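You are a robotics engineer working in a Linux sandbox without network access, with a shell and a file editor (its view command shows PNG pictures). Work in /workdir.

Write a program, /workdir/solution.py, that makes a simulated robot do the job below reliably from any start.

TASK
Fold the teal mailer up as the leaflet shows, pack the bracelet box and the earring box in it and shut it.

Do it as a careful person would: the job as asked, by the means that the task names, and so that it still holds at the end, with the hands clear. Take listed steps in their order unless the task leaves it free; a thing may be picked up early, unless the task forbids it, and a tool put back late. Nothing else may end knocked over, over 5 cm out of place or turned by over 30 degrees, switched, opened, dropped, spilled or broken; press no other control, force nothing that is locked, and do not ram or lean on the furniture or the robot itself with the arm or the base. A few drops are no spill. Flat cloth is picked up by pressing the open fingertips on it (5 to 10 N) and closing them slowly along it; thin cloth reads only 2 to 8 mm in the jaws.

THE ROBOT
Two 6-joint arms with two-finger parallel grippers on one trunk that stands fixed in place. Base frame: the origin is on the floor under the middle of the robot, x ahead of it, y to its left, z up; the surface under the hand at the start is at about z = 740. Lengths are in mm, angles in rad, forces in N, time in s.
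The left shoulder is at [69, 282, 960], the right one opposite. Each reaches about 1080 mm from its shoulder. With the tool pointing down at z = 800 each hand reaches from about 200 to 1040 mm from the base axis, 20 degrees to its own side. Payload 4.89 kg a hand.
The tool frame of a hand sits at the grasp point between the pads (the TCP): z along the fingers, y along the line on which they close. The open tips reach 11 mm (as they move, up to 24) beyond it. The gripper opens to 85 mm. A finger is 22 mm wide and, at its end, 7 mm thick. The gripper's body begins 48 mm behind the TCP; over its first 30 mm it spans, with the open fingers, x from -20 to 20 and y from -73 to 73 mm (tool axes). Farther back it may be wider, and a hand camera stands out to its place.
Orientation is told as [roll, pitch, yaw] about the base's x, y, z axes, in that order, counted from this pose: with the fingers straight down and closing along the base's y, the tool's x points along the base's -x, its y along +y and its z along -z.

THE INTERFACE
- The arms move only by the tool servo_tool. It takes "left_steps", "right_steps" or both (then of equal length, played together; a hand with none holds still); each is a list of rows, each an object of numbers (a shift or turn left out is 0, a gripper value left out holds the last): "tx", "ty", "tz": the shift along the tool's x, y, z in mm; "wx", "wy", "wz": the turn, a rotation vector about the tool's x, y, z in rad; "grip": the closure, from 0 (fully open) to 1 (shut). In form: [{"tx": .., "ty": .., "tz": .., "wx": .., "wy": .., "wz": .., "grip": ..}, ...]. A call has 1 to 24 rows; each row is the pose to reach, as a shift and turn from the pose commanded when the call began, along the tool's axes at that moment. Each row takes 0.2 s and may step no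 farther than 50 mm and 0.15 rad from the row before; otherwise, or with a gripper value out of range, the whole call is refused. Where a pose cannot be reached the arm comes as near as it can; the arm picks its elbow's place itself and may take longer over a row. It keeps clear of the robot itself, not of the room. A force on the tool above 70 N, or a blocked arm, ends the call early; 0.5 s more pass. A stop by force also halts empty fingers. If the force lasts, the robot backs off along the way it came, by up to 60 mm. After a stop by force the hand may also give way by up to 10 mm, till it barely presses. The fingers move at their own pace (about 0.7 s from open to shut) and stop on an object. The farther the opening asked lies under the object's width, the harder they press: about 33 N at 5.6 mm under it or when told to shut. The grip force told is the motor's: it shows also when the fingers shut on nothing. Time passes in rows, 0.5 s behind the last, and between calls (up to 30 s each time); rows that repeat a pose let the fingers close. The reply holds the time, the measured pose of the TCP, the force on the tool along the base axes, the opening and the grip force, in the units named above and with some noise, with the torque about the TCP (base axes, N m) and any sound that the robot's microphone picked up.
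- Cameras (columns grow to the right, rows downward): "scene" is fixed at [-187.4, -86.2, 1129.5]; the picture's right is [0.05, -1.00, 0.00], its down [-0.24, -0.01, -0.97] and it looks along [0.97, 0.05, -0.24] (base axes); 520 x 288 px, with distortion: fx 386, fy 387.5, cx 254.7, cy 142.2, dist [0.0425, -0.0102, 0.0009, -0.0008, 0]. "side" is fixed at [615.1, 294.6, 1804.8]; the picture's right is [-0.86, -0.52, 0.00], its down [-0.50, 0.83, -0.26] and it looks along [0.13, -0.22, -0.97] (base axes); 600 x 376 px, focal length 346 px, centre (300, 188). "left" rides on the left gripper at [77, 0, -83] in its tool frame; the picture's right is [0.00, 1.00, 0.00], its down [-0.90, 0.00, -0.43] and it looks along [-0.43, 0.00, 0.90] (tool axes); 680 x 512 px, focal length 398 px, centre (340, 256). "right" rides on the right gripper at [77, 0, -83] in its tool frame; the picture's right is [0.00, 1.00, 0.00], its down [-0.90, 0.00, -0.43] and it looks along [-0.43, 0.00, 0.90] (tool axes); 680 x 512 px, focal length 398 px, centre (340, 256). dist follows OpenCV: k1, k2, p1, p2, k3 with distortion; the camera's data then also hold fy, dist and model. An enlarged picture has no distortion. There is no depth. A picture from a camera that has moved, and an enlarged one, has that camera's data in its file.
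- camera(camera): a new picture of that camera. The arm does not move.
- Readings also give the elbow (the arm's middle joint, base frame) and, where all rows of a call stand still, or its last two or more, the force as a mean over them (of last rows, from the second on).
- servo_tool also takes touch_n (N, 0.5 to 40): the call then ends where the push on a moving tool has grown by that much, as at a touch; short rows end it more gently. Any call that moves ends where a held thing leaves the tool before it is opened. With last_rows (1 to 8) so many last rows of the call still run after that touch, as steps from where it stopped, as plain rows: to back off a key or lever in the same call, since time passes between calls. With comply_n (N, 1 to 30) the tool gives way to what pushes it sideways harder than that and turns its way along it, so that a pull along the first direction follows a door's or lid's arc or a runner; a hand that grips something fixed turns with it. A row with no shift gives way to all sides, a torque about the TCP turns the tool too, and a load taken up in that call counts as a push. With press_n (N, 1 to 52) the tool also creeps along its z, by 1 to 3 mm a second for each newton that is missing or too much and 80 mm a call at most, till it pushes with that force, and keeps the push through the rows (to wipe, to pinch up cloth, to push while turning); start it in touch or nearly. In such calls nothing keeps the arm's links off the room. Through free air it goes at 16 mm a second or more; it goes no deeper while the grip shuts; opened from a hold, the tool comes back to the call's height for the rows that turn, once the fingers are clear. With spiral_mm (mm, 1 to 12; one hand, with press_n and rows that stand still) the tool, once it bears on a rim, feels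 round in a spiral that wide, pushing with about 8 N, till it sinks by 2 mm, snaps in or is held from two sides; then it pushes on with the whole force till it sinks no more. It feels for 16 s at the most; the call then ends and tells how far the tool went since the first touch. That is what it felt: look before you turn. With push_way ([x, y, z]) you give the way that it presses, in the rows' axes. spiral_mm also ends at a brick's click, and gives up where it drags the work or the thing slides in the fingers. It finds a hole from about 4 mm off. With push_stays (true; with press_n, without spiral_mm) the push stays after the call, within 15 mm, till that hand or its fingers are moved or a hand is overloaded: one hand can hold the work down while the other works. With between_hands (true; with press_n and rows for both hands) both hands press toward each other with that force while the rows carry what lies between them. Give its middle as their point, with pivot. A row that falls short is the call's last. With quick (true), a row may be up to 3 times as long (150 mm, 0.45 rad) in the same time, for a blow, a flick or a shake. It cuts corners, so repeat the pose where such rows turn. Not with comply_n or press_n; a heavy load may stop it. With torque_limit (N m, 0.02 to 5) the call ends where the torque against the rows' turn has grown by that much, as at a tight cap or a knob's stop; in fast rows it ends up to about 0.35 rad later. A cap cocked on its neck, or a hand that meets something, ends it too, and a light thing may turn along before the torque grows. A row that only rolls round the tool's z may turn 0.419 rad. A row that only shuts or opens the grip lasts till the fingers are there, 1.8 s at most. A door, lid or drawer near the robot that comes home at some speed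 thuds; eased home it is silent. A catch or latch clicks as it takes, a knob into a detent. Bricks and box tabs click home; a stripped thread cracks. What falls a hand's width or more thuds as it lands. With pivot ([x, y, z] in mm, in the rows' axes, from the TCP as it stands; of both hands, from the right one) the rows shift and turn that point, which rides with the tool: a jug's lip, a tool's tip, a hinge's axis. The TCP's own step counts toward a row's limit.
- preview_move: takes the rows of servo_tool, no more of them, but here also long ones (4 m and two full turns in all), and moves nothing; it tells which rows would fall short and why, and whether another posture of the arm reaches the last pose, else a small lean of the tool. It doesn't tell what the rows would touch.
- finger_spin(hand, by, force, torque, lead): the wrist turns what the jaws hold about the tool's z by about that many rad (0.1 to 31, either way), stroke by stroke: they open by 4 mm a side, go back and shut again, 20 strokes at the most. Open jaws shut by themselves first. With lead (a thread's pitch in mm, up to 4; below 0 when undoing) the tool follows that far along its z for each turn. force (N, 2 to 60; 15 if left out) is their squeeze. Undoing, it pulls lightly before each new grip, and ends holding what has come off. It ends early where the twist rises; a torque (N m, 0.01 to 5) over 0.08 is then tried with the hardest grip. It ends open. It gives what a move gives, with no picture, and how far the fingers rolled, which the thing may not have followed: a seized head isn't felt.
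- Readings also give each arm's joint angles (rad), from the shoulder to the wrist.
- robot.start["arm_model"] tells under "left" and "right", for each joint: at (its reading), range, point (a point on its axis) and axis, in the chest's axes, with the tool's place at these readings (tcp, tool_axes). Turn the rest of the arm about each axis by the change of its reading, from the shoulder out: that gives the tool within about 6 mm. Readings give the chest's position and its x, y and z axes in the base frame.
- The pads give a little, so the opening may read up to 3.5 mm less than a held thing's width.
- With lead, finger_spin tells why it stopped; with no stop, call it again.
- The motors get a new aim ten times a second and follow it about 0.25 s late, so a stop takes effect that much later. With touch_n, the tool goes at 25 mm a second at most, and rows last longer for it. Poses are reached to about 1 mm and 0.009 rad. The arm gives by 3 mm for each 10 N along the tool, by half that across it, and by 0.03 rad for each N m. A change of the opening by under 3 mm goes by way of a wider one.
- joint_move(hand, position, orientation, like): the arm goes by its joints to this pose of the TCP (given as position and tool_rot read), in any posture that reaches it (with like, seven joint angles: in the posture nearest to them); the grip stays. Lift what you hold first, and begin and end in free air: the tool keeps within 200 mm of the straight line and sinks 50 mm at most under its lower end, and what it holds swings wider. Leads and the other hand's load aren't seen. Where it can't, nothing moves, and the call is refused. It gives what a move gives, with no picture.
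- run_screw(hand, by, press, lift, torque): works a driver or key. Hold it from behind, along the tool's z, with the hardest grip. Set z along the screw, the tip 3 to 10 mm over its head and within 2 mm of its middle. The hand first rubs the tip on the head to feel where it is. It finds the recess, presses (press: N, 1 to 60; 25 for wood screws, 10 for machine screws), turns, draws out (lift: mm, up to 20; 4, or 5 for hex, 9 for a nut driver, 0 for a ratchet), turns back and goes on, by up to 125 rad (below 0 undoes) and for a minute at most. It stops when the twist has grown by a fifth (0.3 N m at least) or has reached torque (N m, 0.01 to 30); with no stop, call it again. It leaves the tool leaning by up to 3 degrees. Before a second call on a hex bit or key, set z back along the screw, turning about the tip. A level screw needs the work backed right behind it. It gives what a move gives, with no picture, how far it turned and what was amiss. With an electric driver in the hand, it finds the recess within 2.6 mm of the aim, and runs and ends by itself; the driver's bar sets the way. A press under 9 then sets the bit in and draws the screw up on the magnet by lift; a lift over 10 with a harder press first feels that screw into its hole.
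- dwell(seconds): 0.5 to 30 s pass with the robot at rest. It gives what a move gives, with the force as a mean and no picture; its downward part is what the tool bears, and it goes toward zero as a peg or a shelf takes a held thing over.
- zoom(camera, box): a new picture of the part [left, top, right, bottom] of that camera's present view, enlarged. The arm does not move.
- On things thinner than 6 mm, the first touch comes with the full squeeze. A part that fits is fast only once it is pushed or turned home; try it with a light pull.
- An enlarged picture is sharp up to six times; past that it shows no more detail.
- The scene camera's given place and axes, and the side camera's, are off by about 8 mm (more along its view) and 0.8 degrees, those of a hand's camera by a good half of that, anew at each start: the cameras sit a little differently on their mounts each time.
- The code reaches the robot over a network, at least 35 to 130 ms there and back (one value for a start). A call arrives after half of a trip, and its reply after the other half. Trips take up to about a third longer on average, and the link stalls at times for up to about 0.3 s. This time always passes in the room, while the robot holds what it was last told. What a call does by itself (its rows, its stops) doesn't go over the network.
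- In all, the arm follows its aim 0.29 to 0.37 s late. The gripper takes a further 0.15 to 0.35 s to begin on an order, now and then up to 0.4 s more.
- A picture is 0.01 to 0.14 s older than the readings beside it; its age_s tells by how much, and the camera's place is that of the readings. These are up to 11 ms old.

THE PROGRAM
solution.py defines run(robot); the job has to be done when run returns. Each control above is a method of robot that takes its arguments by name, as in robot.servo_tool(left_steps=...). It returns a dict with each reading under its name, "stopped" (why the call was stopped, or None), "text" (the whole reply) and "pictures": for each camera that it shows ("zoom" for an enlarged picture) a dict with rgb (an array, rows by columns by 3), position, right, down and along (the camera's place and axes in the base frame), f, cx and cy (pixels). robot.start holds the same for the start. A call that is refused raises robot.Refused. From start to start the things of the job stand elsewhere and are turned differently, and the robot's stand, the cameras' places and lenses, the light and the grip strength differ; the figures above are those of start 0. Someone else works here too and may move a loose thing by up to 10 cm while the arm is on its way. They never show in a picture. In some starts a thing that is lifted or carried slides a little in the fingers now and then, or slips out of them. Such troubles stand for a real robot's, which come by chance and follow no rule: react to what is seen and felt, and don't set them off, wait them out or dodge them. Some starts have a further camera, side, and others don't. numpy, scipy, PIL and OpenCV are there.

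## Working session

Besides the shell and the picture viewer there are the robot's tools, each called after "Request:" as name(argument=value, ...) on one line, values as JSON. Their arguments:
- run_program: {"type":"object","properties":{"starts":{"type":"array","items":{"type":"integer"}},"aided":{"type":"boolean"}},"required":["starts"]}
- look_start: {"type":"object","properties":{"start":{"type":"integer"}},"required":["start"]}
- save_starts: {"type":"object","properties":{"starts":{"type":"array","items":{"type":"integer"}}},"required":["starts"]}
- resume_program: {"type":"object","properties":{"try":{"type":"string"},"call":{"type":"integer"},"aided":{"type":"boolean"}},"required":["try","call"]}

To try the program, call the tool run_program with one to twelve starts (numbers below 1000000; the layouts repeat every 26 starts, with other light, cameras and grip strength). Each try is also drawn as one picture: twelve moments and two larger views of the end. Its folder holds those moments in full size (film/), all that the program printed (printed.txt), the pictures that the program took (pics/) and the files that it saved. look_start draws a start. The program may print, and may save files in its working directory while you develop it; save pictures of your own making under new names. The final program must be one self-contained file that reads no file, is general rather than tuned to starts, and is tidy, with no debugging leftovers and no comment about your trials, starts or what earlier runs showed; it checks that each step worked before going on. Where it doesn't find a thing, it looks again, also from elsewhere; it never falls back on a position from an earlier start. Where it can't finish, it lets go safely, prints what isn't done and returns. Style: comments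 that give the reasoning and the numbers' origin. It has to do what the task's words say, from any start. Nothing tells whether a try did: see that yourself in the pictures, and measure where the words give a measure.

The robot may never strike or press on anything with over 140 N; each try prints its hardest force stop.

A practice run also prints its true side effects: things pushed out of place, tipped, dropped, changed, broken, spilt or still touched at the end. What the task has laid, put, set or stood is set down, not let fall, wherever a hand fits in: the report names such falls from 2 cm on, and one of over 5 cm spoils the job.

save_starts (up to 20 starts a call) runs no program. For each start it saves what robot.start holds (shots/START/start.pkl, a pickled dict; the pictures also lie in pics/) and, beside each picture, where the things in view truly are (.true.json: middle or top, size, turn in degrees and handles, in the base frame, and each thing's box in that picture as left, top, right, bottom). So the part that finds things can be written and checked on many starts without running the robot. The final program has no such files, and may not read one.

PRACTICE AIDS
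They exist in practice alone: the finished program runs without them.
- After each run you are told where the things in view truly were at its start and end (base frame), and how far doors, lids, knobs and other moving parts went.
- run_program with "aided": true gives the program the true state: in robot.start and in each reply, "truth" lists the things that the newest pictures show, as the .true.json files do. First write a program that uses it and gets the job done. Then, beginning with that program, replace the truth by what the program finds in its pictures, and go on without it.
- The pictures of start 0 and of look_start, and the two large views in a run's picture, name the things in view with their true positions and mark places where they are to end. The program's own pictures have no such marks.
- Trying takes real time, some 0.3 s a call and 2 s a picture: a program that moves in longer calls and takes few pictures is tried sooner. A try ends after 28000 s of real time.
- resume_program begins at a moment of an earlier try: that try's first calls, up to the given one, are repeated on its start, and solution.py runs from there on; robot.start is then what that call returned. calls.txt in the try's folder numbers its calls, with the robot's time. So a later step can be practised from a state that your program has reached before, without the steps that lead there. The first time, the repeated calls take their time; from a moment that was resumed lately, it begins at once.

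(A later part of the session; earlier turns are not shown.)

Request:
run_program(starts=[2,14,25,9], aided=true)

```text
start 2: the program ran to its end; ended at 164 s after 86 calls; force stops 1, the hardest at 70 N; side effects: mailer is still touched; picture: runs/023_start2/film.png
truly, at the start (base frame, mm): teal mailer middle [526.0, 384.0, 741.0], turned -137.0 degrees; bracelet box middle [536.0, 639.0, 753.0], turned -4.0 degrees; teal mailer inside top [529.0, 381.0, 743.0], turned -137.0 degrees; earring box middle [426.0, 647.0, 753.0], turned -94.0 degrees; teal mailer right lid wing middle [571.0, 173.0, 741.0], turned to 0.0 degrees (shut 90.0, open 0.0); wooden order tray middle [496.0, 642.0, 744.0], turned -94.0 degrees; teal mailer right back ear middle [498.0, 234.0, 741.0], turned to 0.0 degrees (shut 90.0, open 0.0); teal mailer tuck flap middle [711.0, 184.0, 741.0], turned to -0.0 degrees (shut 90.0, open 0.0); teal mailer lid middle [651.0, 249.0, 741.0], turned to 0.0 degrees (shut 90.0, open 0.0); purple cloth middle [727.0, -174.0, 740.0], its own corners [[599.0, -43.0, 741.0], [594.0, -292.0, 741.0], [847.0, -299.0, 741.0], [851.0, -50.0, 742.0]], 100% lying open; teal mailer right inner wall middle [380.0, 249.0, 741.0], turned to 0.0 degrees (shut 90.0, open 0.0); teal mailer right wall top middle [405.0, 273.0, 741.0], turned to 0.0 degrees (shut 90.0, open 0.0); teal mailer back wall middle [589.0, 316.0, 741.0], turned to -0.0 degrees (shut 90.0, open 0.0); teal mailer right outer wall middle [431.0, 296.0, 741.0], turned to 0.0 degrees (shut 90.0, open 0.0); teal mailer left front ear middle [554.0, 535.0, 741.0], turned to -0.0 degrees (shut 90.0, open 0.0); teal mailer front wall middle [463.0, 452.0, 741.0], turned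 to 0.0 degrees (shut 90.0, open 0.0)
truly, at the end (base frame, mm): teal mailer middle [428.0, 252.0, 741.0], turned -90.0 degrees; bracelet box middle [536.0, 639.0, 753.0], turned -4.0 degrees; teal mailer inside top [432.0, 252.0, 743.0], turned -90.0 degrees; earring box middle [426.0, 647.0, 753.0], turned -94.0 degrees; teal mailer front wall middle [364.0, 251.0, 773.0], turned to 86.7 degrees (shut 90.0, open 0.0); teal mailer right front ear middle [353.0, 132.0, 771.0], turned to -26.9 degrees (shut 90.0, open 0.0); teal mailer left front ear middle [391.0, 347.0, 773.0], turned to 88.3 degrees (shut 90.0, open 0.0); teal mailer left back ear middle [467.0, 348.0, 776.0], turned to 87.5 degrees (shut 90.0, open 0.0); teal mailer back wall middle [495.0, 252.0, 773.0], turned to 79.1 degrees (shut 90.0, open 0.0); teal mailer left outer wall middle [427.0, 382.0, 742.0], turned to 0.3 degrees (shut 90.0, open 0.0); teal mailer left wall top middle [427.0, 417.0, 742.0], turned to 0.9 degrees (shut 90.0, open 0.0); teal mailer right outer wall middle [429.0, 122.0, 742.0], turned to 0.1 degrees (shut 90.0, open 0.0); teal mailer right wall top middle [429.0, 87.0, 742.0], turned to 0.0 degrees (shut 90.0, open 0.0); teal mailer lid middle [515.0, 253.0, 862.0], turned to -2.1 degrees (shut 90.0, open 0.0); teal mailer right inner wall middle [429.0, 53.0, 742.0], turned to -0.0 degrees (shut 90.0, open 0.0); teal mailer left lid wing middle [514.0, 363.0, 863.0], turned to 0.5 degrees (shut 90.0, open 0.0)
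truly, parts that move: teal mailer right lid wing turns from 90 (shut) to 0 (open) degrees: 0 at the start, 0 to 0.1 on the way, 0.1 at the end; teal mailer right back ear turns from 90 (shut) to 0 (open) degrees: 0 at the start, -34.8 to 0 on the way, -14.6 at the end; teal mailer tuck flap turns from 90 (shut) to 0 (open) degrees: -0 at the start, -50.6 to 89.8 on the way, -0.8 at the end; teal mailer lid turns from 90 (shut) to 0 (open) degrees: 0 at the start, -16.4 to 6.6 on the way, -2.1 at the end; teal mailer right inner wall turns from 90 (shut) to 0 (open) degrees: 0 at the start, 0 to 0 on the way, -0 at the end; teal mailer right wall top turns from 90 (shut) to 0 (open) degrees: 0 at the start, 0 to 0.1 on the way, 0 at the end; teal mailer back wall turns from 90 (shut) to 0 (open) degrees: -0 at the start, -0.1 to 150.1 on the way, 79.1 at the end; teal mailer right outer wall turns from 90 (shut) to 0 (open) degrees: 0 at the start, 0 to 0.1 on the way, 0.1 at the end

start 14: the program ran to its end; ended at 322 s after 167 calls; force stops 0; side effects: mailer left inner is still touched; mailer does not stay where it was left; picture: runs/023_start14/film.png
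truly, at the start (base frame, mm): teal mailer middle [602.0, -134.0, 741.0], turned 163.0 degrees; bracelet box middle [928.0, 93.0, 753.0], turned -81.0 degrees; teal mailer inside top [601.0, -138.0, 743.0], turned 163.0 degrees; earring box middle [910.0, 201.0, 753.0], turned -171.0 degrees; teal mailer lid middle [547.0, -310.0, 742.0], turned to 0.3 degrees (shut 90.0, open 0.0); teal mailer left lid wing middle [653.0, -344.0, 742.0], turned to -0.0 degrees (shut 90.0, open 0.0); teal mailer tuck flap middle [522.0, -394.0, 742.0], turned to 0.0 degrees (shut 90.0, open 0.0); teal mailer back wall middle [574.0, -223.0, 742.0], turned to 0.0 degrees (shut 90.0, open 0.0); teal mailer left back ear middle [692.0, -258.0, 742.0], turned to -0.0 degrees (shut 90.0, open 0.0); teal mailer right lid wing middle [442.0, -279.0, 742.0], turned to -0.0 degrees (shut 90.0, open 0.0); teal mailer right back ear middle [458.0, -186.0, 742.0], turned to -0.0 degrees (shut 90.0, open 0.0); teal mailer left outer wall middle [726.0, -173.0, 741.0], turned to -0.0 degrees (shut 90.0, open 0.0); teal mailer left wall top middle [760.0, -183.0, 741.0], turned to 0.0 degrees (shut 90.0, open 0.0); teal mailer right front ear middle [512.0, -10.0, 742.0], turned to -0.0 degrees (shut 90.0, open 0.0); teal mailer right outer wall middle [478.0, -96.0, 741.0], turned to -0.0 degrees (shut 90.0, open 0.0); teal mailer left inner wall middle [792.0, -193.0, 741.0], turned to 0.0 degrees (shut 90.0, open 0.0)
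truly, at the end (base frame, mm): teal mailer middle [539.0, -140.0, 748.0], turned -88.0 degrees; bracelet box middle [928.0, 93.0, 753.0], turned -81.0 degrees; teal mailer inside top [543.0, -140.0, 750.0], turned -88.0 degrees; earring box middle [910.0, 201.0, 753.0], turned -171.0 degrees; teal mailer left inner wall middle [535.0, -16.0, 794.0], turned to 78.0 degrees (shut 90.0, open 0.0); teal mailer left front ear middle [500.0, -41.0, 772.0], turned to 82.3 degrees (shut 90.0, open 0.0); teal mailer left wall top middle [534.0, 12.0, 778.0], turned to 46.3 degrees (shut 90.0, open 0.0); teal mailer left lid wing middle [571.0, -45.0, 864.0], turned to 94.7 degrees (shut 90.0, open 0.0); teal mailer left outer wall middle [535.0, -15.0, 758.0], turned to 36.4 degrees (shut 90.0, open 0.0); teal mailer left back ear middle [610.0, -17.0, 770.0], turned to -30.3 degrees (shut 90.0, open 0.0); teal mailer front wall middle [476.0, -140.0, 779.0], turned to 87.8 degrees (shut 90.0, open 0.0); teal mailer right inner wall middle [542.0, -250.0, 826.0], turned to 64.9 degrees (shut 90.0, open 0.0); teal mailer lid middle [597.0, -129.0, 871.0], turned to 3.3 degrees (shut 90.0, open 0.0); teal mailer right lid wing middle [600.0, -239.0, 880.0], turned to 0.1 degrees (shut 90.0, open 0.0); teal mailer back wall middle [600.0, -136.0, 780.0], turned to 89.7 degrees (shut 90.0, open 0.0); teal mailer right wall top middle [543.0, -277.0, 808.0], turned to 36.5 degrees (shut 90.0, open 0.0)
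truly, parts that move: teal mailer lid turns from 90 (shut) to 0 (open) degrees: 0.3 at the start, -29.8 to 7.4 on the way, 3.3 at the end; teal mailer left lid wing turns from 90 (shut) to 0 (open) degrees: -0 at the start, -0 to 167.3 on the way, 94.7 at the end; teal mailer tuck flap turns from 90 (shut) to 0 (open) degrees: 0 at the start, -51.4 to 89.7 on the way, -2.2 at the end; teal mailer back wall turns from 90 (shut) to 0 (open) degrees: 0 at the start, -0.1 to 159.1 on the way, 89.7 at the end; teal mailer left back ear turns from 90 (shut) to 0 (open) degrees: -0 at the start, -66.4 to 0.2 on the way, -30.3 at the end; teal mailer right lid wing turns from 90 (shut) to 0 (open) degrees: -0 at the start, -0 to 0.1 on the way, 0.1 at the end; teal mailer right back ear turns from 90 (shut) to 0 (open) degrees: -0 at the start, -66.4 to 0.3 on the way, -29.7 at the end; teal mailer left outer wall turns from 90 (shut) to 0 (open) degrees: -0 at the start, -0.3 to 90.4 on the way, 36.4 at the end

start 25: the program ran to its end; ended at 333 s after 169 calls; force stops 0; side effects: mailer left inner is still touched; mailer does not stay where it was left; picture: runs/023_start25/film.png
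truly, at the start (base frame, mm): teal mailer middle [739.0, -59.0, 741.0], turned 116.0 degrees; bracelet box middle [974.0, 284.0, 753.0], turned 95.0 degrees; teal mailer inside top [735.0, -61.0, 743.0], turned 116.0 degrees; earring box middle [983.0, 175.0, 753.0], turned 5.0 degrees; teal mailer left lid wing middle [620.0, -239.0, 741.0], turned to 0.0 degrees (shut 90.0, open 0.0); teal mailer lid middle [573.0, -139.0, 741.0], turned to 0.0 degrees (shut 90.0, open 0.0); teal mailer left back ear middle [709.0, -209.0, 741.0], turned to 0.0 degrees (shut 90.0, open 0.0); teal mailer tuck flap middle [494.0, -177.0, 741.0], turned to -0.0 degrees (shut 90.0, open 0.0); teal mailer back wall middle [655.0, -99.0, 741.0], turned to -0.0 degrees (shut 90.0, open 0.0); teal mailer left outer wall middle [795.0, -176.0, 741.0], turned to 0.0 degrees (shut 90.0, open 0.0); teal mailer left wall top middle [810.0, -207.0, 741.0], turned to 0.0 degrees (shut 90.0, open 0.0); teal mailer right lid wing middle [524.0, -40.0, 741.0], turned to 0.0 degrees (shut 90.0, open 0.0); teal mailer left inner wall middle [825.0, -238.0, 741.0], turned to 0.0 degrees (shut 90.0, open 0.0); teal mailer right back ear middle [603.0, 12.0, 741.0], turned to 0.0 degrees (shut 90.0, open 0.0); teal mailer left front ear middle [875.0, -129.0, 741.0], turned to -0.0 degrees (shut 90.0, open 0.0); mailer leaflet middle [961.0, -354.0, 873.0], turned -135.0 degrees
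truly, at the end (base frame, mm): teal mailer middle [589.0, -101.0, 749.0], turned -89.0 degrees; bracelet box middle [974.0, 284.0, 753.0], turned 95.0 degrees; teal mailer inside top [593.0, -101.0, 751.0], turned -89.0 degrees; earring box middle [983.0, 175.0, 753.0], turned 5.0 degrees; teal mailer left inner wall middle [588.0, 24.0, 793.0], turned to 78.9 degrees (shut 90.0, open 0.0); teal mailer left front ear middle [553.0, -1.0, 772.0], turned to 82.9 degrees (shut 90.0, open 0.0); teal mailer left wall top middle [588.0, 52.0, 777.0], turned to 46.1 degrees (shut 90.0, open 0.0); teal mailer left lid wing middle [621.0, -6.0, 863.0], turned to 94.4 degrees (shut 90.0, open 0.0); teal mailer left outer wall middle [588.0, 24.0, 758.0], turned to 35.7 degrees (shut 90.0, open 0.0); teal mailer left back ear middle [663.0, 21.0, 770.0], turned to -29.3 degrees (shut 90.0, open 0.0); teal mailer right inner wall middle [590.0, -210.0, 828.0], turned to 64.3 degrees (shut 90.0, open 0.0); teal mailer right lid wing middle [647.0, -200.0, 881.0], turned to 0.0 degrees (shut 90.0, open 0.0); teal mailer front wall middle [527.0, -99.0, 780.0], turned to 88.3 degrees (shut 90.0, open 0.0); teal mailer lid middle [646.0, -90.0, 871.0], turned to 6.1 degrees (shut 90.0, open 0.0); teal mailer back wall middle [651.0, -98.0, 781.0], turned to 89.4 degrees (shut 90.0, open 0.0); teal mailer right wall top middle [591.0, -238.0, 810.0], turned to 35.7 degrees (shut 90.0, open 0.0)
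truly, parts that move: teal mailer left lid wing turns from 90 (shut) to 0 (open) degrees: 0 at the start, 0 to 167.1 on the way, 94.4 at the end; teal mailer lid turns from 90 (shut) to 0 (open) degrees: 0 at the start, -27.7 to 7.9 on the way, 6.1 at the end; teal mailer left back ear turns from 90 (shut) to 0 (open) degrees: 0 at the start, -64.9 to 0.2 on the way, -29.3 at the end; teal mailer tuck flap turns from 90 (shut) to 0 (open) degrees: -0 at the start, -52 to 89.7 on the way, -2.4 at the end; teal mailer back wall turns from 90 (shut) to 0 (open) degrees: -0 at the start, -0.1 to 158 on the way, 89.4 at the end; teal mailer left outer wall turns from 90 (shut) to 0 (open) degrees: 0 at the start, -0.2 to 90.4 on the way, 35.7 at the end; teal mailer left wall top turns from 90 (shut) to 0 (open) degrees: 0 at the start, 0 to 61.2 on the way, 46.1 at the end; teal mailer right lid wing turns from 90 (shut) to 0 (open) degrees: 0 at the start, 0 to 0.1 on the way, 0 at the end

start 9: the program ran to its end; ended at 334 s after 167 calls; force stops 0; side effects: mailer left inner is still touched; mailer does not stay where it was left; picture: runs/023_start9/film.png
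truly, at the start (base frame, mm): teal mailer middle [687.0, -166.0, 741.0], turned 152.0 degrees; bracelet box middle [925.0, 92.0, 753.0], turned -158.0 degrees; teal mailer inside top [686.0, -169.0, 743.0], turned 152.0 degrees; earring box middle [1027.0, 132.0, 753.0], turned 112.0 degrees; teal mailer left lid wing middle [697.0, -381.0, 741.0], turned to 0.0 degrees (shut 90.0, open 0.0); teal mailer lid middle [600.0, -328.0, 741.0], turned to 0.0 degrees (shut 90.0, open 0.0); teal mailer tuck flap middle [558.0, -405.0, 741.0], turned to -0.0 degrees (shut 90.0, open 0.0); teal mailer left back ear middle [752.0, -305.0, 741.0], turned to 0.0 degrees (shut 90.0, open 0.0); teal mailer back wall middle [643.0, -248.0, 741.0], turned to -0.0 degrees (shut 90.0, open 0.0); teal mailer right lid wing middle [502.0, -277.0, 741.0], turned to 0.0 degrees (shut 90.0, open 0.0); teal mailer left outer wall middle [802.0, -227.0, 741.0], turned to 0.0 degrees (shut 90.0, open 0.0); teal mailer right back ear middle [536.0, -188.0, 741.0], turned to 0.0 degrees (shut 90.0, open 0.0); teal mailer left wall top middle [833.0, -244.0, 741.0], turned to 0.0 degrees (shut 90.0, open 0.0); teal mailer left inner wall middle [863.0, -260.0, 741.0], turned to 0.0 degrees (shut 90.0, open 0.0); purple cloth middle [532.0, -636.0, 740.0], its own corners [[534.0, -453.0, 741.0], [355.0, -627.0, 741.0], [529.0, -810.0, 741.0], [708.0, -637.0, 742.0]], 100% lying open; mailer leaflet middle [1009.0, -447.0, 873.0], turned -129.0 degrees
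truly, at the end (base frame, mm): teal mailer middle [609.0, -206.0, 750.0], turned -89.0 degrees; bracelet box middle [925.0, 92.0, 753.0], turned -158.0 degrees; teal mailer inside top [613.0, -206.0, 751.0], turned -89.0 degrees; earring box middle [1027.0, 132.0, 753.0], turned 112.0 degrees; teal mailer left inner wall middle [607.0, -82.0, 793.0], turned to 73.0 degrees (shut 90.0, open 0.0); teal mailer left wall top middle [607.0, -54.0, 778.0], turned to 51.6 degrees (shut 90.0, open 0.0); teal mailer left front ear middle [572.0, -106.0, 772.0], turned to 83.2 degrees (shut 90.0, open 0.0); teal mailer left outer wall middle [607.0, -81.0, 758.0], turned to 36.4 degrees (shut 90.0, open 0.0); teal mailer left lid wing middle [647.0, -108.0, 866.0], turned to 90.6 degrees (shut 90.0, open 0.0); teal mailer left back ear middle [682.0, -84.0, 769.0], turned to -28.9 degrees (shut 90.0, open 0.0); teal mailer right inner wall middle [610.0, -315.0, 830.0], turned to 65.3 degrees (shut 90.0, open 0.0); teal mailer right lid wing middle [673.0, -305.0, 883.0], turned to 0.0 degrees (shut 90.0, open 0.0); teal mailer front wall middle [546.0, -204.0, 781.0], turned to 88.4 degrees (shut 90.0, open 0.0); teal mailer right wall top middle [610.0, -342.0, 812.0], turned to 34.1 degrees (shut 90.0, open 0.0); teal mailer lid middle [672.0, -195.0, 872.0], turned to -0.5 degrees (shut 90.0, open 0.0); teal mailer back wall middle [671.0, -203.0, 781.0], turned to 89.4 degrees (shut 90.0, open 0.0)
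truly, parts that move: teal mailer left lid wing turns from 90 (shut) to 0 (open) degrees: 0 at the start, 0 to 160.2 on the way, 90.6 at the end; teal mailer lid turns from 90 (shut) to 0 (open) degrees: 0 at the start, -27.3 to 6.8 on the way, -0.5 at the end; teal mailer tuck flap turns from 90 (shut) to 0 (open) degrees: -0 at the start, -50.6 to 89.8 on the way, -0.9 at the end; teal mailer left back ear turns from 90 (shut) to 0 (open) degrees: 0 at the start, -61.5 to 0.2 on the way, -28.9 at the end; teal mailer back wall turns from 90 (shut) to 0 (open) degrees: -0 at the start, -0.1 to 157.6 on the way, 89.4 at the end; teal mailer right lid wing turns from 90 (shut) to 0 (open) degrees: 0 at the start, 0 to 0.1 on the way, 0 at the end; teal mailer left outer wall turns from 90 (shut) to 0 (open) degrees: 0 at the start, -0.2 to 90.4 on the way, 36.4 at the end; teal mailer right back ear turns from 90 (shut) to 0 (open) degrees: 0 at the start, -65.3 to 0.2 on the way, -30 at the end
```

```bash
cd /workdir; cat runs/023_start25/log.txt | cut -c1-220
```

```text
--- stage 0
[1] survey 1.2s/2 L(784.3,23.1,344.2)w85.5 R(-102.0,202.1,344.8)w85.3 | 
[2] hover 4.7s/5 L(231.4,74.9,344.7) R(-128.0,250.0,345.0) | 
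[5] hover 7.6s/12 L(231.2,75.4,344.8) R(-128.1,250.2,344.9) | 
[8] hover 11.1s/20 L(231.9,74.7,345.5) R(-128.2,250.1,345.5) | 
site [ 0.7 -0.7  0. ] 303.9465579102447 [np.float64(0.8374999999999999), np.float64(72150.0), np.float64(21120.420837402344)] [980. 245.] [ 900. -285.]
[11] stand 18.3s/35 L(169.7,-76.5,110.0) R(-136.0,135.6,111.6) | 
   look 0.97 moved 1.1 err(0.3,0.2,-0.4) 
[14] stand 19.7s/40 L(169.5,-76.8,8.6) R(-136.4,136.1,8.5) | 
[15] stand 20.9s/42 L(169.6,-77.7,-0.4)F(0,1,2) R(-137.5,135.0,0.5) | 
[16] stand 22.8s/44 L(163.7,-72.2,-0.1) R(-120.6,130.6,0.3) | 
[17] stand 28.4s/62 L(177.3,-65.5,0.1) R(-129.9,55.2,2.4)F(1,3,8) | teal(680,-35,742,179,0) 
[18] stand 31.8s/75 L(203.7,-62.8,1.8)F(-1,-5,8) R(-128.9,46.2,2.6)F(-0,0,8) | teal(668,-78,741,-154,0) 
[19] stand 33.4s/81 L(215.2,-66.9,-0.2) R(-135.4,46.9,2.4)F(3,0,9) | teal(673,-76,742,-154,0) 
[20] stand 34.5s/84 L(214.8,-67.9,59.8) R(-135.3,47.7,59.2) | 
[21] hover 37.5s/88 L(36.0,-223.1,249.9) R(211.2,137.4,248.6) | 
   look 0.98 moved 84.4 err(0.5,-0.7,0.1) 
[24] stand 40.9s/96 L(-169.3,-77.7,110.4) R(170.8,76.2,111.3) | 
   look 0.97 moved 1.1 err(0.2,-0.1,-0.1) 
[27] stand 42.3s/100 L(-170.3,-75.3,8.9) R(171.9,75.2,9.0) | 
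[28] stand 43.5s/102 L(-170.1,-76.5,-0.1) R(170.6,76.5,1.3) | 
[29] stand 44.8s/103 L(-163.4,-71.6,-0.0) R(164.3,70.7,1.0) | 
[30] stand 50.3s/121 L(-163.3,-76.8,-0.3)F(-3,-0,2) R(163.7,68.0,-0.0)F(2,1,0) | teal(604,-69,742,-115,0) 
[31] stand 54.3s/133 L(-162.9,-75.7,0.2) R(162.9,71.1,0.2) | teal(596,-98,741,-91,0) 
[32] stand 55.6s/135 L(-167.3,-80.6,0.2) R(168.4,75.2,0.3) | 
[33] stand 56.6s/137 L(-168.2,-82.2,61.4) R(168.7,76.7,60.0) | 
[34] hover 60.8s/142 L(-199.3,-72.2,249.6) R(202.6,-64.7,251.3) | 
   look 0.98 moved 3.4 err(-0.5,-0.1,0.5) 
--- stage 1
[37] look 63.1s/146 L(-124.0,-66.7,178.9) R(125.9,-63.7,180.2) | 
   look 0.96 moved 0.2 err(-0.3,-0.1,0.5) 
[40] hold 66.5s/153 L(-41.2,31.4,6.1)F(-2,-3,33) | 
[41] hold 67.5s/155 L(-41.2,31.3,6.0)F(-1,8,44) | 
   look 0.94 moved 0.4 err(0.0,-0.1,0.6) 
[43] front_wall 70.0s/161 l45N R(36.5,-140.1,10.7) | 
[44] lift_edge 71.9s/165 l45N R(36.9,-134.4,1.2)F(2,-12,4) | 
[45] lift_edge 72.9s/167 l45N R(37.0,-134.4,1.2)F(4,-17,5) | 
[46] lift_edge 74.9s/172 l44N R(35.2,-121.3,41.0)F(2,-14,6) | F=40 
[47] lift_edge 76.0s/174 l45N R(33.7,-141.7,38.1) | F=14 
[48] front_wall 78.6s/180 l44N R(34.0,-101.9,41.7)F(1,-5,3) | F=64 
[49] front_wall 80.4s/185 l46N R(35.0,-32.4,42.2)F(-2,-4,1) | F=135 
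[50] crush 81.7s/187 l44N R(34.6,-32.2,37.9)F(1,-2,6) | F=138 RFe=-6 LFe=-6 
[51] crush 82.9s/189 l45N R(34.7,-31.1,32.8)F(-0,-1,11) | F=143 RFe=-16 LFe=-16 
[52] crush 84.1s/192 l45N R(34.8,-28.6,28.9)F(-1,1,16) | F=147 RFe=-28 LFe=-28 
[53] crush 87.7s/199 l45N R(34.8,-29.4,27.5)F(-1,1,15) | RFe=-32 LFe=-32 
[54] front_wall 90.4s/204 l45N R(33.4,-89.5,43.0) | F=86 RFe=-13 LFe=-13 
--- stage 2
[55] look 93.2s/209 L(-125.0,-61.7,179.4) R(124.7,-63.1,178.7) | teal(594,-98,741,-90,0) 
   look 0.96 moved 3.2 err(-0.5,-0.6,-0.0) 
[58] hold 97.0s/215 L(-34.9,200.2,8.0)F(1,2,28) | 
[59] hold 98.0s/218 L(-34.9,200.2,7.8)F(-0,-8,46) | 
   look 0.99 moved 0.4 err(-0.7,-0.4,-0.1) 
[61] back_wall 102.6s/228 l46N R(26.9,317.9,9.8) | 
[62] lift_edge 104.4s/232 l47N R(26.4,311.9,0.8)F(-1,15,0) | 
[63] lift_edge 106.5s/237 l46N R(26.2,298.2,37.6)F(1,14,8) | tuck=41 
[64] lift_edge 108.3s/240 l46N R(24.3,314.4,34.1) | tuck=16 
[65] back_wall 113.3s/249 l46N R(26.4,233.5,40.7)w70.5F(-0,4,-0) | tuck=66 
[66] back_wall 114.8s/252 l45N R(26.7,244.6,30.9)w3.0F(2,-2,6) | tuck=90 
[67] back_wall 118.2s/260 L(-151.7,-2.2,5.8)F(-2,-5,34) r7N | 
[68] back_wall 119.2s/262 L(-151.6,-2.2,5.7)F(-2,-1,45) r4N | Lt=2 
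[69] back_wall 123.8s/274 l45N R(24.7,-76.7,150.8)w3.0F(4,-3,5) | tuck=-52 lid=8 B=134 
[70] back_wall 126.7s/279 L(-27.7,27.2,41.3)F(1,2,6) r3N | teal(598,-97,741,-90,0) B=138 lid=3 LBe=-3 Lt=0 RBe=-3 
[71] crush 127.7s/281 L(-28.2,26.4,39.0)F(1,3,10) | tuck=-50 B=140 lid=0 LBe=-6 RBe=-6 
[72] crush 128.9s/283 L(-28.4,25.0,36.3)F(-1,2,15) | B=142 lid=-4 LBe=-12 RBe=-12 
[73] crush 130.2s/286 L(-28.2,23.3,33.9)F(0,6,22) | tuck=-47 B=146 lid=-9 LBe=-19 RBe=-19 
[74] crush 131.4s/288 L(-28.2,22.2,32.0)F(-0,4,29) | B=148 lid=-13 LBe=-26 RBe=-26 
[75] crush 132.6s/290 L(-28.0,21.0,30.2)F(-2,8,34) r4N | tuck=-44 B=151 lid=-16 LBe=-34 RBe=-34 
[76] crush 136.2s/296 L(-27.8,18.4,24.8)F(-1,5,29) r10N | tuck=-39 B=158 LBe=-63 lid=-28 RBe=-63 
[77] back_wall 139.4s/304 L(-149.8,-4.3,5.9)F(-1,-3,32) | tuck=-47 LBe=-31 lid=-8 B=145 
[78] back_wall 140.5s/306 L(-149.8,-4.3,5.8)F(-2,-1,45) | Lt=2 
[79] back_wall 142.3s/311 l45N R(24.5,68.9,212.8)w3.0F(-1,0,9) | tuck=7 LBe=-29 lid=-14 B=96 RBe=-29 
[80] back_wall 143.5s/313 l46N R(26.4,69.2,259.9)w40.0 | tuck=-0 lid=-10 B=90 
--- stage 3
[81] look 147.2s/317 L(-123.9,-68.6,179.0) R(129.3,-70.3,178.5) | 
   look 0.95 moved 4.4 err(-0.5,-0.3,0.3) tuck=7/-0
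[84] hold 150.6s/324 R(28.8,-8.3,6.3)F(-2,0,30) | 
[85] hold 151.6s/325 R(28.8,-8.3,6.1)F(3,-2,47) | 
[86] hold 152.7s/327 R(28.8,-8.3,6.1)F(0,-1,45) | 
   look 0.98 moved 0.3 err(-0.2,-0.4,0.3) tuck=7/-0
[88] ears 155.6s/334 L(-121.6,-97.0,13.7) r45N | 
[89] ears 161.7s/346 L(-58.3,-38.4,18.2) r44N | LFe=158 F=79 
[90] ears 163.5s/351 L(-168.0,-29.0,18.8) r44N | LFe=89 
[91] ears 165.3s/354 L(-123.1,97.3,13.1)F(-2,-0,-0) r45N | teal(596,-96,741,-90,0) LBe=-65 B=96 
[92] ears 170.5s/364 L(-58.7,39.3,17.9) r45N | LBe=-30 B=89 
[93] ears 172.4s/368 L(-168.6,25.0,18.7) r45N | 
--- stage 4
[94] look 175.4s/373 L(-126.1,-63.0,178.9) R(123.8,-63.3,180.7) | 
   look 0.90 moved 2.1 err(-0.3,-0.1,0.2) LBe=86/-30 tuck=7/-0
[97] hold 178.8s/379 L(-31.9,-7.5,6.1)F(-4,-2,34) | 
[98] hold 179.8s/380 L(-31.8,-7.5,6.0)F(-8,1,45) | 
   look 0.91 moved 0.6 err(0.1,-0.5,0.3) LBe=86/-30 tuck=7/-0
[100] ears 183.6s/387 l46N R(122.1,-96.0,15.2) | 
[101] ears 189.7s/401 l46N R(59.2,-39.2,18.4) | RFe=160 
[102] ears 191.5s/404 l46N R(168.4,-26.2,19.0) | RFe=90 
[103] ears 193.3s/407 l45N R(122.7,96.6,12.3) | RBe=-65 B=95 
[104] ears 198.6s/415 l45N R(58.3,39.2,17.5) | RBe=-30 B=88 
[105] ears 200.4s/419 l46N R(165.1,25.6,19.8) | teal(595,-98,741,-90,0) 
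--- stage 5
[106] square_walls 206.7s/430 l45N R(110.2,105.3,265.4) | F=86 
[107] square_walls 212.3s/440 l45N R(222.5,0.1,264.0) | B=92 lid=-0 
[108] look 215.1s/445 l45N R(125.9,-64.0,178.0) | 
   look 0.83 moved 0.9 err(-0.2,0.0,0.3) F=79/86 LBe=86/-30 RBe=86/-30 tuck=7/-1
[110] side_up 217.7s/450 l46N R(242.9,1.0,10.0) | 
[111] lift_edge 219.7s/454 l46N R(239.7,1.5,-0.0)F(18,-0,2) | 
[112] lift_edge 221.7s/457 l45N R(223.1,1.3,41.9)F(12,-2,8) | Ri=33 Rt=11 
[113] lift_edge 222.8s/459 l46N R(241.9,1.0,37.1) | Ri=12 Rt=0 
[114] side_up 225.4s/464 l46N R(202.7,0.8,40.8)F(2,-1,1) | Ri=52 Rt=13 Ro=4 
[115] side_up 229.4s/471 l45N R(244.1,1.5,10.3) | Ri=22 Rt=1 Ro=0 
[116] side_up 234.9s/485 l44N R(111.1,1.3,81.6)F(2,-0,-1) | Ri=28 Rt=5 Ro=78 B=87 RBe=-42 
--- stage 6
[117] roll_over 239.1s/495 l46N R(85.0,1.1,33.7)w36.1F(4,2,4) | Ri=77 Rt=66 Ro=87 B=81 RBe=-44 
[118] roll_over 240.9s/498 l46N R(95.2,0.7,32.6)w9.2F(2,0,3) | Rt=63 Ri=117 Ro=90 B=79 
[119] roll_over 242.1s/500 l7N R(94.5,1.1,26.9)w9.5F(0,0,-2) | teal(596,-99,744,-90,1) Ri=114 Rt=66 B=76 LBe=-28  stopped in row 4 (right hand): the held thing left the tool; the commanded pose is now the measured one
[120] roll_over 243.6s/503 L(-32.0,-7.4,6.5)F(-2,5,42) R(94.9,3.0,24.6)w9.5F(4,-0,5) | teal(595,-99,742,-91,1) B=78 
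[121] roll_over 246.0s/507 l41N R(93.3,4.4,97.6)w24.2 | Ri=65 Rt=36 B=83 Ro=51 LBe=-26 lid=-3 RBe=-30 
--- stage 7
[122] look 249.7s/511 L(-124.2,-66.4,182.6) R(126.7,-59.3,182.3) | teal(592,-99,741,-91,0) 
   look 0.59 moved 6.4 err(-0.4,-0.4,-0.2) F=79/86 LBe=86/-26 RBe=86/-30 tuck=7/-1 Ro=93/50 Rt=84/36 Ri=96/65
[125] hold 254.0s/519 R(30.3,-9.9,6.3)F(1,-1,27) | 
[126] hold 255.0s/521 R(30.2,-9.8,6.0)F(7,1,44) | 
   look 0.86 moved 0.1 err(-0.4,-0.5,-0.1) F=79/86 LBe=86/-26 RBe=86/-30 tuck=7/-1 Ro=93/49 Rt=84/36 Ri=96/65
[128] side_up 258.4s/526 L(-245.0,-0.5,8.2) r46N | 
[129] lift_edge 260.2s/530 L(-240.1,-0.0,-0.2)F(-14,-1,3) r44N | 
[130] lift_edge 262.2s/535 L(-221.8,-0.6,38.0)F(-5,1,2) r46N | Li=33 Lt=13 
[131] lift_edge 263.3s/537 L(-243.5,-0.4,35.7) r47N | Li=12 Lt=0 
[132] side_up 265.9s/541 L(-203.9,0.8,39.5)F(-2,1,1) r45N | Li=52 Lt=13 Lo=2 
[133] side_up 269.9s/548 L(-245.5,0.1,9.5) r46N | Li=22 Lt=1 Lo=0 
[134] side_up 275.4s/560 L(-113.4,0.8,81.1)F(-3,0,2) r46N | Li=28 Lt=5 Lo=76 Ro=49 LBe=-35 
--- stage 8
[135] roll_over 279.4s/571 L(-88.4,1.8,32.7)w24.4F(-14,0,8) r46N | Lt=60 Li=97 Lo=88 B=78 LBe=-40 
[136] roll_over 281.3s/574 L(-94.5,2.5,31.6)w10.3F(-3,-0,2) r48N | teal(591,-98,743,-90,1) Lt=57 Li=121 Lo=90 LBe=-42 
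[137] roll_over 282.4s/577 L(-94.8,2.9,25.1)w9.7 r7N | Li=118 Lt=61 B=76  stopped in row 4 (left hand): the held thing left the tool; the commanded pose is now the measured one
[138] roll_over 283.9s/580 L(-94.3,2.3,24.3)w10.2F(-4,2,3) R(30.3,-9.8,6.8)F(4,-1,50) | B=78 
[139] roll_over 286.1s/584 L(-92.9,1.8,97.7)w23.7 r49N | teal(591,-97,741,-90,0) Li=67 Lt=34 B=83 Lo=50 RBe=-25 
--- stage 9
[140] look 288.7s/589 L(-123.7,-63.8,180.6) r49N | 
   look 0.42 moved 5.8 err(-0.8,-1.1,0.3) F=79/86 LBe=86/-43 RBe=86/-25 tuck=7/-1 Ro=93/49 Rt=84/36 Ri=96/65 Lo=90/50 Lt=84/34 Li=96/67
[142] wing 292.5s/599 L(-127.2,96.0,105.3) r49N | LBe=-30 
[143] wing 297.9s/611 L(-49.3,62.5,117.8) r49N | Lw=167 lid=0 B=80 tuck=-2 
[144] wing 299.2s/614 L(-49.3,62.5,117.8) r49N | 
[145] wing 301.2s/618 L(-164.5,41.4,116.2) r50N | Lw=96 RBe=-30 
--- stage 10
[146] look 304.2s/622 L(-124.2,-63.2,181.6) R(124.7,-67.2,181.4) | teal(589,-96,742,-89,0) lid=6 
   look 0.32 moved 3.4 err(0.7,-0.3,0.4) F=79/86 LBe=86/-30 RBe=86/-30 tuck=7/-2 Ro=93/49 Rt=84/36 Ri=96/64 Lo=93/49 Lt=84/34 Li=96/67
[149] hold 308.5s/631 L(-106.8,-11.3,62.4)F(-8,1,24) | teal(590,-99,742,-89,0) Li=71 Lt=52 LFe=82 Lo=38 
[150] hold 309.5s/633 L(-109.7,-11.7,60.8)F(-9,-1,42) | teal(590,-99,746,-89,3) Li=65 Lt=58 B=84 
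[151] hold 310.5s/635 L(-111.2,-11.5,59.9)F(-6,0,44) | teal(590,-99,748,-89,4) F=88 B=86 
[152] hold 311.6s/638 L(-112.8,-11.5,59.6)F(-6,-1,43) | teal(590,-99,751,-89,6) Li=72 Lt=52 B=89 
   look 0.35 moved 24.2 err(-16.1,-5.8,6.0) F=79/88 B=82/89 LBe=85/-29 RBe=86/-30 tuck=7/-2 Ro=93/49 Rt=84/36 Ri=96/64 Lo=94/37 Lt=84/52 Li=96/72
[154] look 314.9s/643 L(-134.0,-84.1,178.9) R(114.8,-57.0,179.9) | teal(590,-100,741,-89,0) Li=67 Lt=34 Lo=40 
   look 0.33 moved 26.8 err(0.8,-1.5,0.7) F=82/88 LFe=88/84 LBe=85/-29 RBe=86/-30 tuck=7/-2 Ro=93/48 Rt=84/36 Ri=96/64 Lo=97/40 Lt=84/34 Li=96/67 Lw=99/94
[157] hold 319.2s/653 L(-102.4,-12.4,63.9)F(-6,1,29) | teal(590,-100,744,-89,1) Li=77 Lt=46 Lo=38 
[158] hold 320.2s/655 L(-104.1,-12.6,62.9)F(-7,-2,41) | teal(590,-100,746,-89,3) 
[159] hold 321.3s/657 L(-105.6,-11.5,62.4)F(-6,1,44) | teal(589,-100,748,-89,4) 
[160] hold 322.3s/659 L(-106.8,-11.6,62.1)F(-5,-1,44) | teal(589,-100,750,-89,5) 
   look 0.38 moved 21.4 err(-12.0,1.5,5.8) LFe=93/83 LBe=85/-29 RBe=86/-30 tuck=7/-2 Ro=93/48 Rt=84/36 Ri=96/64 Lo=102/36 Lt=84/47 Li=96/77 Lw=100/94
[162] look 325.7s/665 L(-130.3,-75.1,180.3) R(118.3,-50.5,179.3) | teal(589,-101,741,-89,0) Li=67 Lt=34 Lo=41 
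   look 0.33 moved 22.3 err(0.5,-0.2,0.5) LFe=93/83 LBe=85/-29 RBe=86/-30 tuck=7/-2 Ro=96/48 Rt=84/36 Ri=96/64 Lo=103/41 Lt=84/34 Li=96/67 Lw=101/94
[165] hold 329.9s/673 L(-102.4,-11.7,64.2)F(-5,-2,28) | teal(589,-101,743,-89,1) Li=79 Lt=45 Lo=37 
[166] hold 331.0s/674 L(-104.1,-11.6,63.2)F(-6,1,42) | teal(589,-101,746,-89,3) 
[167] hold 332.0s/676 L(-105.5,-11.6,62.4)F(-5,1,42) | teal(589,-101,748,-89,4) 
[168] hold 333.0s/678 L(-106.7,-11.5,62.0)F(-3,-1,43) | 
   look 0.44 moved 23.2 err(-12.9,6.6,4.8) LFe=96/83 LBe=88/-29 RBe=86/-30 tuck=7/-2 Ro=96/48 Rt=84/36 Ri=96/64 Lo=104/36 Lt=84/46 Li=96/79 Lw=100/94
EXC Failed('the mailer would not lie still') ['s9:1366', 'hold:865']
```

```bash
cd /workdir && sed -n '/stage 2/,$p' runs/023_start2/log.txt | cut -c1-260; grep -h look runs/023_start{2,14,9}/log.txt | head -40
```

```text
--- stage 2
[43] look 71.5s/154 L(-125.7,-63.2,180.3) R(123.5,-64.0,180.7) | teal(413,246,742,-96,0) 
   look 0.97 moved 3.5 err(-0.7,-1.2,0.5) 
[46] hold 75.5s/161 L(-37.4,198.0,7.8)F(0,-0,34) | 
[47] hold 76.6s/163 L(-37.4,198.0,7.7)F(-2,-9,44) | 
   look 0.97 moved 1.4 err(-0.9,0.0,0.4) 
[49] back_wall 80.6s/172 l46N R(20.8,314.9,12.1) | 
[50] lift_edge 82.8s/177 l45N R(21.8,312.1,2.5)F(-0,18,0) | 
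[51] lift_edge 84.9s/181 l44N R(23.0,297.6,38.7)F(-1,14,7) | tuck=41 
[52] lift_edge 87.0s/185 l45N R(22.7,315.2,33.4) | tuck=16 
[53] back_wall 92.2s/194 l44N R(24.3,233.7,40.3)w70.5F(0,4,-1) | tuck=66 
[54] back_wall 93.7s/197 l46N R(23.5,244.7,30.9)w2.7F(0,2,3) | tuck=90 
[55] back_wall 97.1s/205 L(-149.7,-1.7,6.0)F(1,-4,29) r5N | 
[56] back_wall 98.3s/208 L(-149.6,-1.7,5.8)F(0,-2,46) r5N | Lt=2 
[57] back_wall 103.1s/219 l46N R(25.1,-75.7,151.7)w3.1F(-2,-0,4) | tuck=-50 lid=7 B=134 
[58] back_wall 105.8s/224 L(-29.4,30.9,40.7)F(1,1,2) r3N | teal(415,247,741,-95,0) B=136 lid=4 LBe=-2 RBe=-2 
[59] crush 107.0s/228 L(-29.2,29.2,37.5)F(-2,3,7) r4N | B=139 lid=1 LBe=-5 RBe=-5 
[60] crush 108.4s/231 L(-29.2,27.9,35.4)F(1,2,14) r4N | tuck=-48 B=142 lid=-4 LBe=-10 RBe=-10 
[61] crush 109.8s/233 L(-29.4,26.3,32.8)F(-2,2,23) r4N | tuck=-46 B=145 lid=-8 LBe=-17 RBe=-17 
[62] crush 110.9s/236 L(-29.4,25.0,31.2)F(-3,6,27) | B=148 lid=-12 LBe=-24 RBe=-24 
[63] crush 114.7s/242 L(-29.2,24.2,29.1)F(-4,5,24) | tuck=-43 B=150 lid=-16 LBe=-35 RBe=-35 
[64] back_wall 117.9s/249 L(-149.1,-5.5,5.8)F(4,-4,34) | teal(417,246,742,-96,0) tuck=-48 LBe=-16 lid=-1 B=140 
[65] back_wall 119.1s/250 L(-149.0,-5.5,5.7)F(2,-0,44) | 
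[66] back_wall 121.0s/256 l44N R(23.8,72.8,213.5)w2.9F(1,1,10) | tuck=4 LBe=-15 B=88 RBe=-15 
[67] back_wall 122.4s/259 l42N R(24.4,70.0,259.6)w39.7 | tuck=-1 
--- stage 3
[68] look 126.3s/263 L(-126.5,-66.2,179.7) R(123.9,-70.7,181.5) | 
   look 0.95 moved 3.4 err(-0.6,0.1,-0.4) tuck=7/-1
[71] hold 130.0s/268 R(29.1,-9.5,6.1)F(-0,2,33) | 
[72] hold 131.2s/271 R(29.1,-9.5,6.1)F(0,-2,44) | 
   look 0.91 moved 0.5 err(-0.7,-1.2,-0.4) tuck=7/-1
[74] ears 134.3s/276 L(-123.6,-97.8,14.5) r45N | 
[75] ears 139.8s/286 L(-59.3,-39.1,17.6) r43N | LFe=161 F=83 
[76] ears 142.7s/291 L(-170.1,-26.4,20.5) r45N | LFe=88 
[77] ears 144.8s/295 L(-121.5,96.2,14.4) r44N | 
[78] ears 150.2s/303 L(-57.9,39.0,17.4) r44N | LBe=159 B=80 
[79] ears 152.2s/308 L(-169.3,26.7,19.4) r44N | LBe=88 
--- stage 4
[80] look 156.3s/312 L(-126.3,-65.0,180.4) R(123.1,-66.1,180.6) | 
   look 0.97 moved 1.3 err(-0.6,-0.6,-0.4) tuck=7/-1
[83] hold 159.8s/318 L(-30.1,-10.6,5.9)F(2,-5,34) | 
[84] hold 161.0s/321 L(-30.1,-10.6,5.7)F(-6,-0,43) | 
   look 0.93 moved 0.5 err(-0.5,-0.1,-0.4) tuck=7/-1
[86] ears 164.4s/328 l4N R(126.8,-126.7,14.7) | teal(428,252,741,-90,0) F=87 RFe=-27  stopped in row 11 (left hand): the force on the tool passed its limit at 70 N (the readings are from after the stop); the commanded pose is now the me
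EXC Failed('a move was stopped (stopped in row 11 (left hand): the force on the tool passed its limit at 70 N (the readings are from after the stop); the commanded pose is now the measured one)') ['s3:1360', 'ears:955', 'go:819', 'go:366']
   look 0.97 moved 1.1 err(-0.7,-0.7,-0.3) 
   look 0.95 moved 3.5 err(-0.9,-0.9,0.1) 
[24] look 38.2s/84 L(-126.0,-66.1,179.3) R(122.9,-65.2,180.2) | 
   look 0.97 moved 0.5 err(-1.0,-1.2,0.1) 
   look 0.98 moved 0.7 err(-1.1,-0.5,0.1) 
[43] look 71.5s/154 L(-125.7,-63.2,180.3) R(123.5,-64.0,180.7) | teal(413,246,742,-96,0) 
   look 0.97 moved 3.5 err(-0.7,-1.2,0.5) 
   look 0.97 moved 1.4 err(-0.9,0.0,0.4) 
[68] look 126.3s/263 L(-126.5,-66.2,179.7) R(123.9,-70.7,181.5) | 
   look 0.95 moved 3.4 err(-0.6,0.1,-0.4) tuck=7/-1
   look 0.91 moved 0.5 err(-0.7,-1.2,-0.4) tuck=7/-1
[80] look 156.3s/312 L(-126.3,-65.0,180.4) R(123.1,-66.1,180.6) | 
   look 0.97 moved 1.3 err(-0.6,-0.6,-0.4) tuck=7/-1
   look 0.93 moved 0.5 err(-0.5,-0.1,-0.4) tuck=7/-1
   look 0.92 moved 0.5 err(1.0,0.1,-0.2) 
   look 0.98 moved 3.1 err(-0.2,-0.8,0.5) 
   look 0.97 moved 0.2 err(-0.4,-0.7,0.4) 
   look 0.97 moved 1.9 err(-0.2,-0.7,0.6) 
[37] look 57.7s/130 L(-124.4,-66.1,180.6) R(125.3,-65.2,179.4) | 
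   look 0.96 moved 0.5 err(0.3,-0.7,0.6) 
   look 0.93 moved 0.2 err(0.5,-0.8,0.6) 
[55] look 87.5s/194 L(-123.9,-63.4,178.9) R(126.4,-64.4,179.2) | teal(543,-137,742,-90,0) 
   look 0.96 moved 4.2 err(-0.0,-0.7,0.0) 
   look 0.92 moved 0.4 err(0.4,-0.8,0.0) 
[81] look 142.0s/302 L(-123.4,-68.8,181.2) R(124.9,-69.9,179.6) | 
   look 0.99 moved 4.1 err(-0.5,-0.3,0.3) tuck=7/-1
   look 0.95 moved 0.4 err(0.7,-0.4,0.2) tuck=7/-1
[94] look 170.4s/357 L(-125.5,-63.7,180.3) R(126.6,-65.1,180.5) | 
   look 0.92 moved 1.1 err(-0.5,-0.4,0.2) LBe=86/-32 tuck=7/-1
   look 0.96 moved 0.3 err(-0.2,-0.5,0.2) LBe=86/-32 tuck=7/-1
[108] look 208.0s/428 l45N R(123.2,-66.4,180.6) | 
   look 0.86 moved 0.8 err(-0.6,-0.6,0.3) F=78/86 LBe=86/-32 RBe=86/-32 tuck=7/-1
[122] look 242.1s/494 L(-124.3,-64.5,178.8) R(126.9,-59.3,180.8) | teal(542,-138,741,-91,0) 
   look 0.66 moved 4.7 err(0.1,-0.5,0.4) F=74/86 LBe=86/-31 RBe=86/-32 tuck=7/-1 Ro=90/50 Rt=84/37 Ri=96/65
   look 0.86 moved 0.5 err(-0.1,-0.2,0.4) F=75/86 LBe=86/-31 RBe=86/-32 tuck=7/-1 Ro=90/49 Rt=84/37 Ri=96/65
[139] look 278.4s/569 L(-124.0,-60.2,180.7) r44N | 
   look 0.45 moved 6.1 err(0.6,-1.1,-0.1) F=75/86 LBe=86/-43 RBe=86/-28 tuck=7/-1 Ro=90/49 Rt=84/37 Ri=96/65 Lo=90/50 Lt=84/34 Li=96/67
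[145] look 294.0s/603 L(-124.6,-63.1,178.9) R(124.4,-67.2,180.2) | lid=3 
   look 0.47 moved 5.4 err(0.1,2.6,0.3) F=75/86 LBe=86/-31 RBe=86/-30 tuck=7/-2 Ro=88/49 Rt=84/37 Ri=96/65 Lo=90/49 Lt=84/34 Li=96/67
   look 0.43 moved 28.0 err(-17.2,8.2,6.7) F=69/88 LBe=86/-30 RBe=86/-30 tuck=7/-2 Ro=88/49 Rt=84/37 Ri=96/65 Lo=95/38 Lt=84/51 Li=96/73
```

```bash
cd /workdir && grep '^\[86\]' runs/023_start2/log.txt | cut -c200-; ls runs/023_start2 runs/023_start2/film; tail -3 runs/023_start2/calls.txt | cut -c1-300
```

```text
op); the commanded pose is now the me
runs/023_start2:
calls.txt
film
film.png
log.txt
looks.txt
pics
printed.txt
rec.pkl
solution.py

runs/023_start2/film:
00_0s.png
01_16s.png
02_32s.png
03_44s.png
04_56s.png
05_69s.png
06_87s.png
07_98s.png
08_115s.png
09_130s.png
10_150s.png
11_164s.png
84 161.0 s servo_tool
85 161.1 s camera
86 164.4 s servo_tool
```

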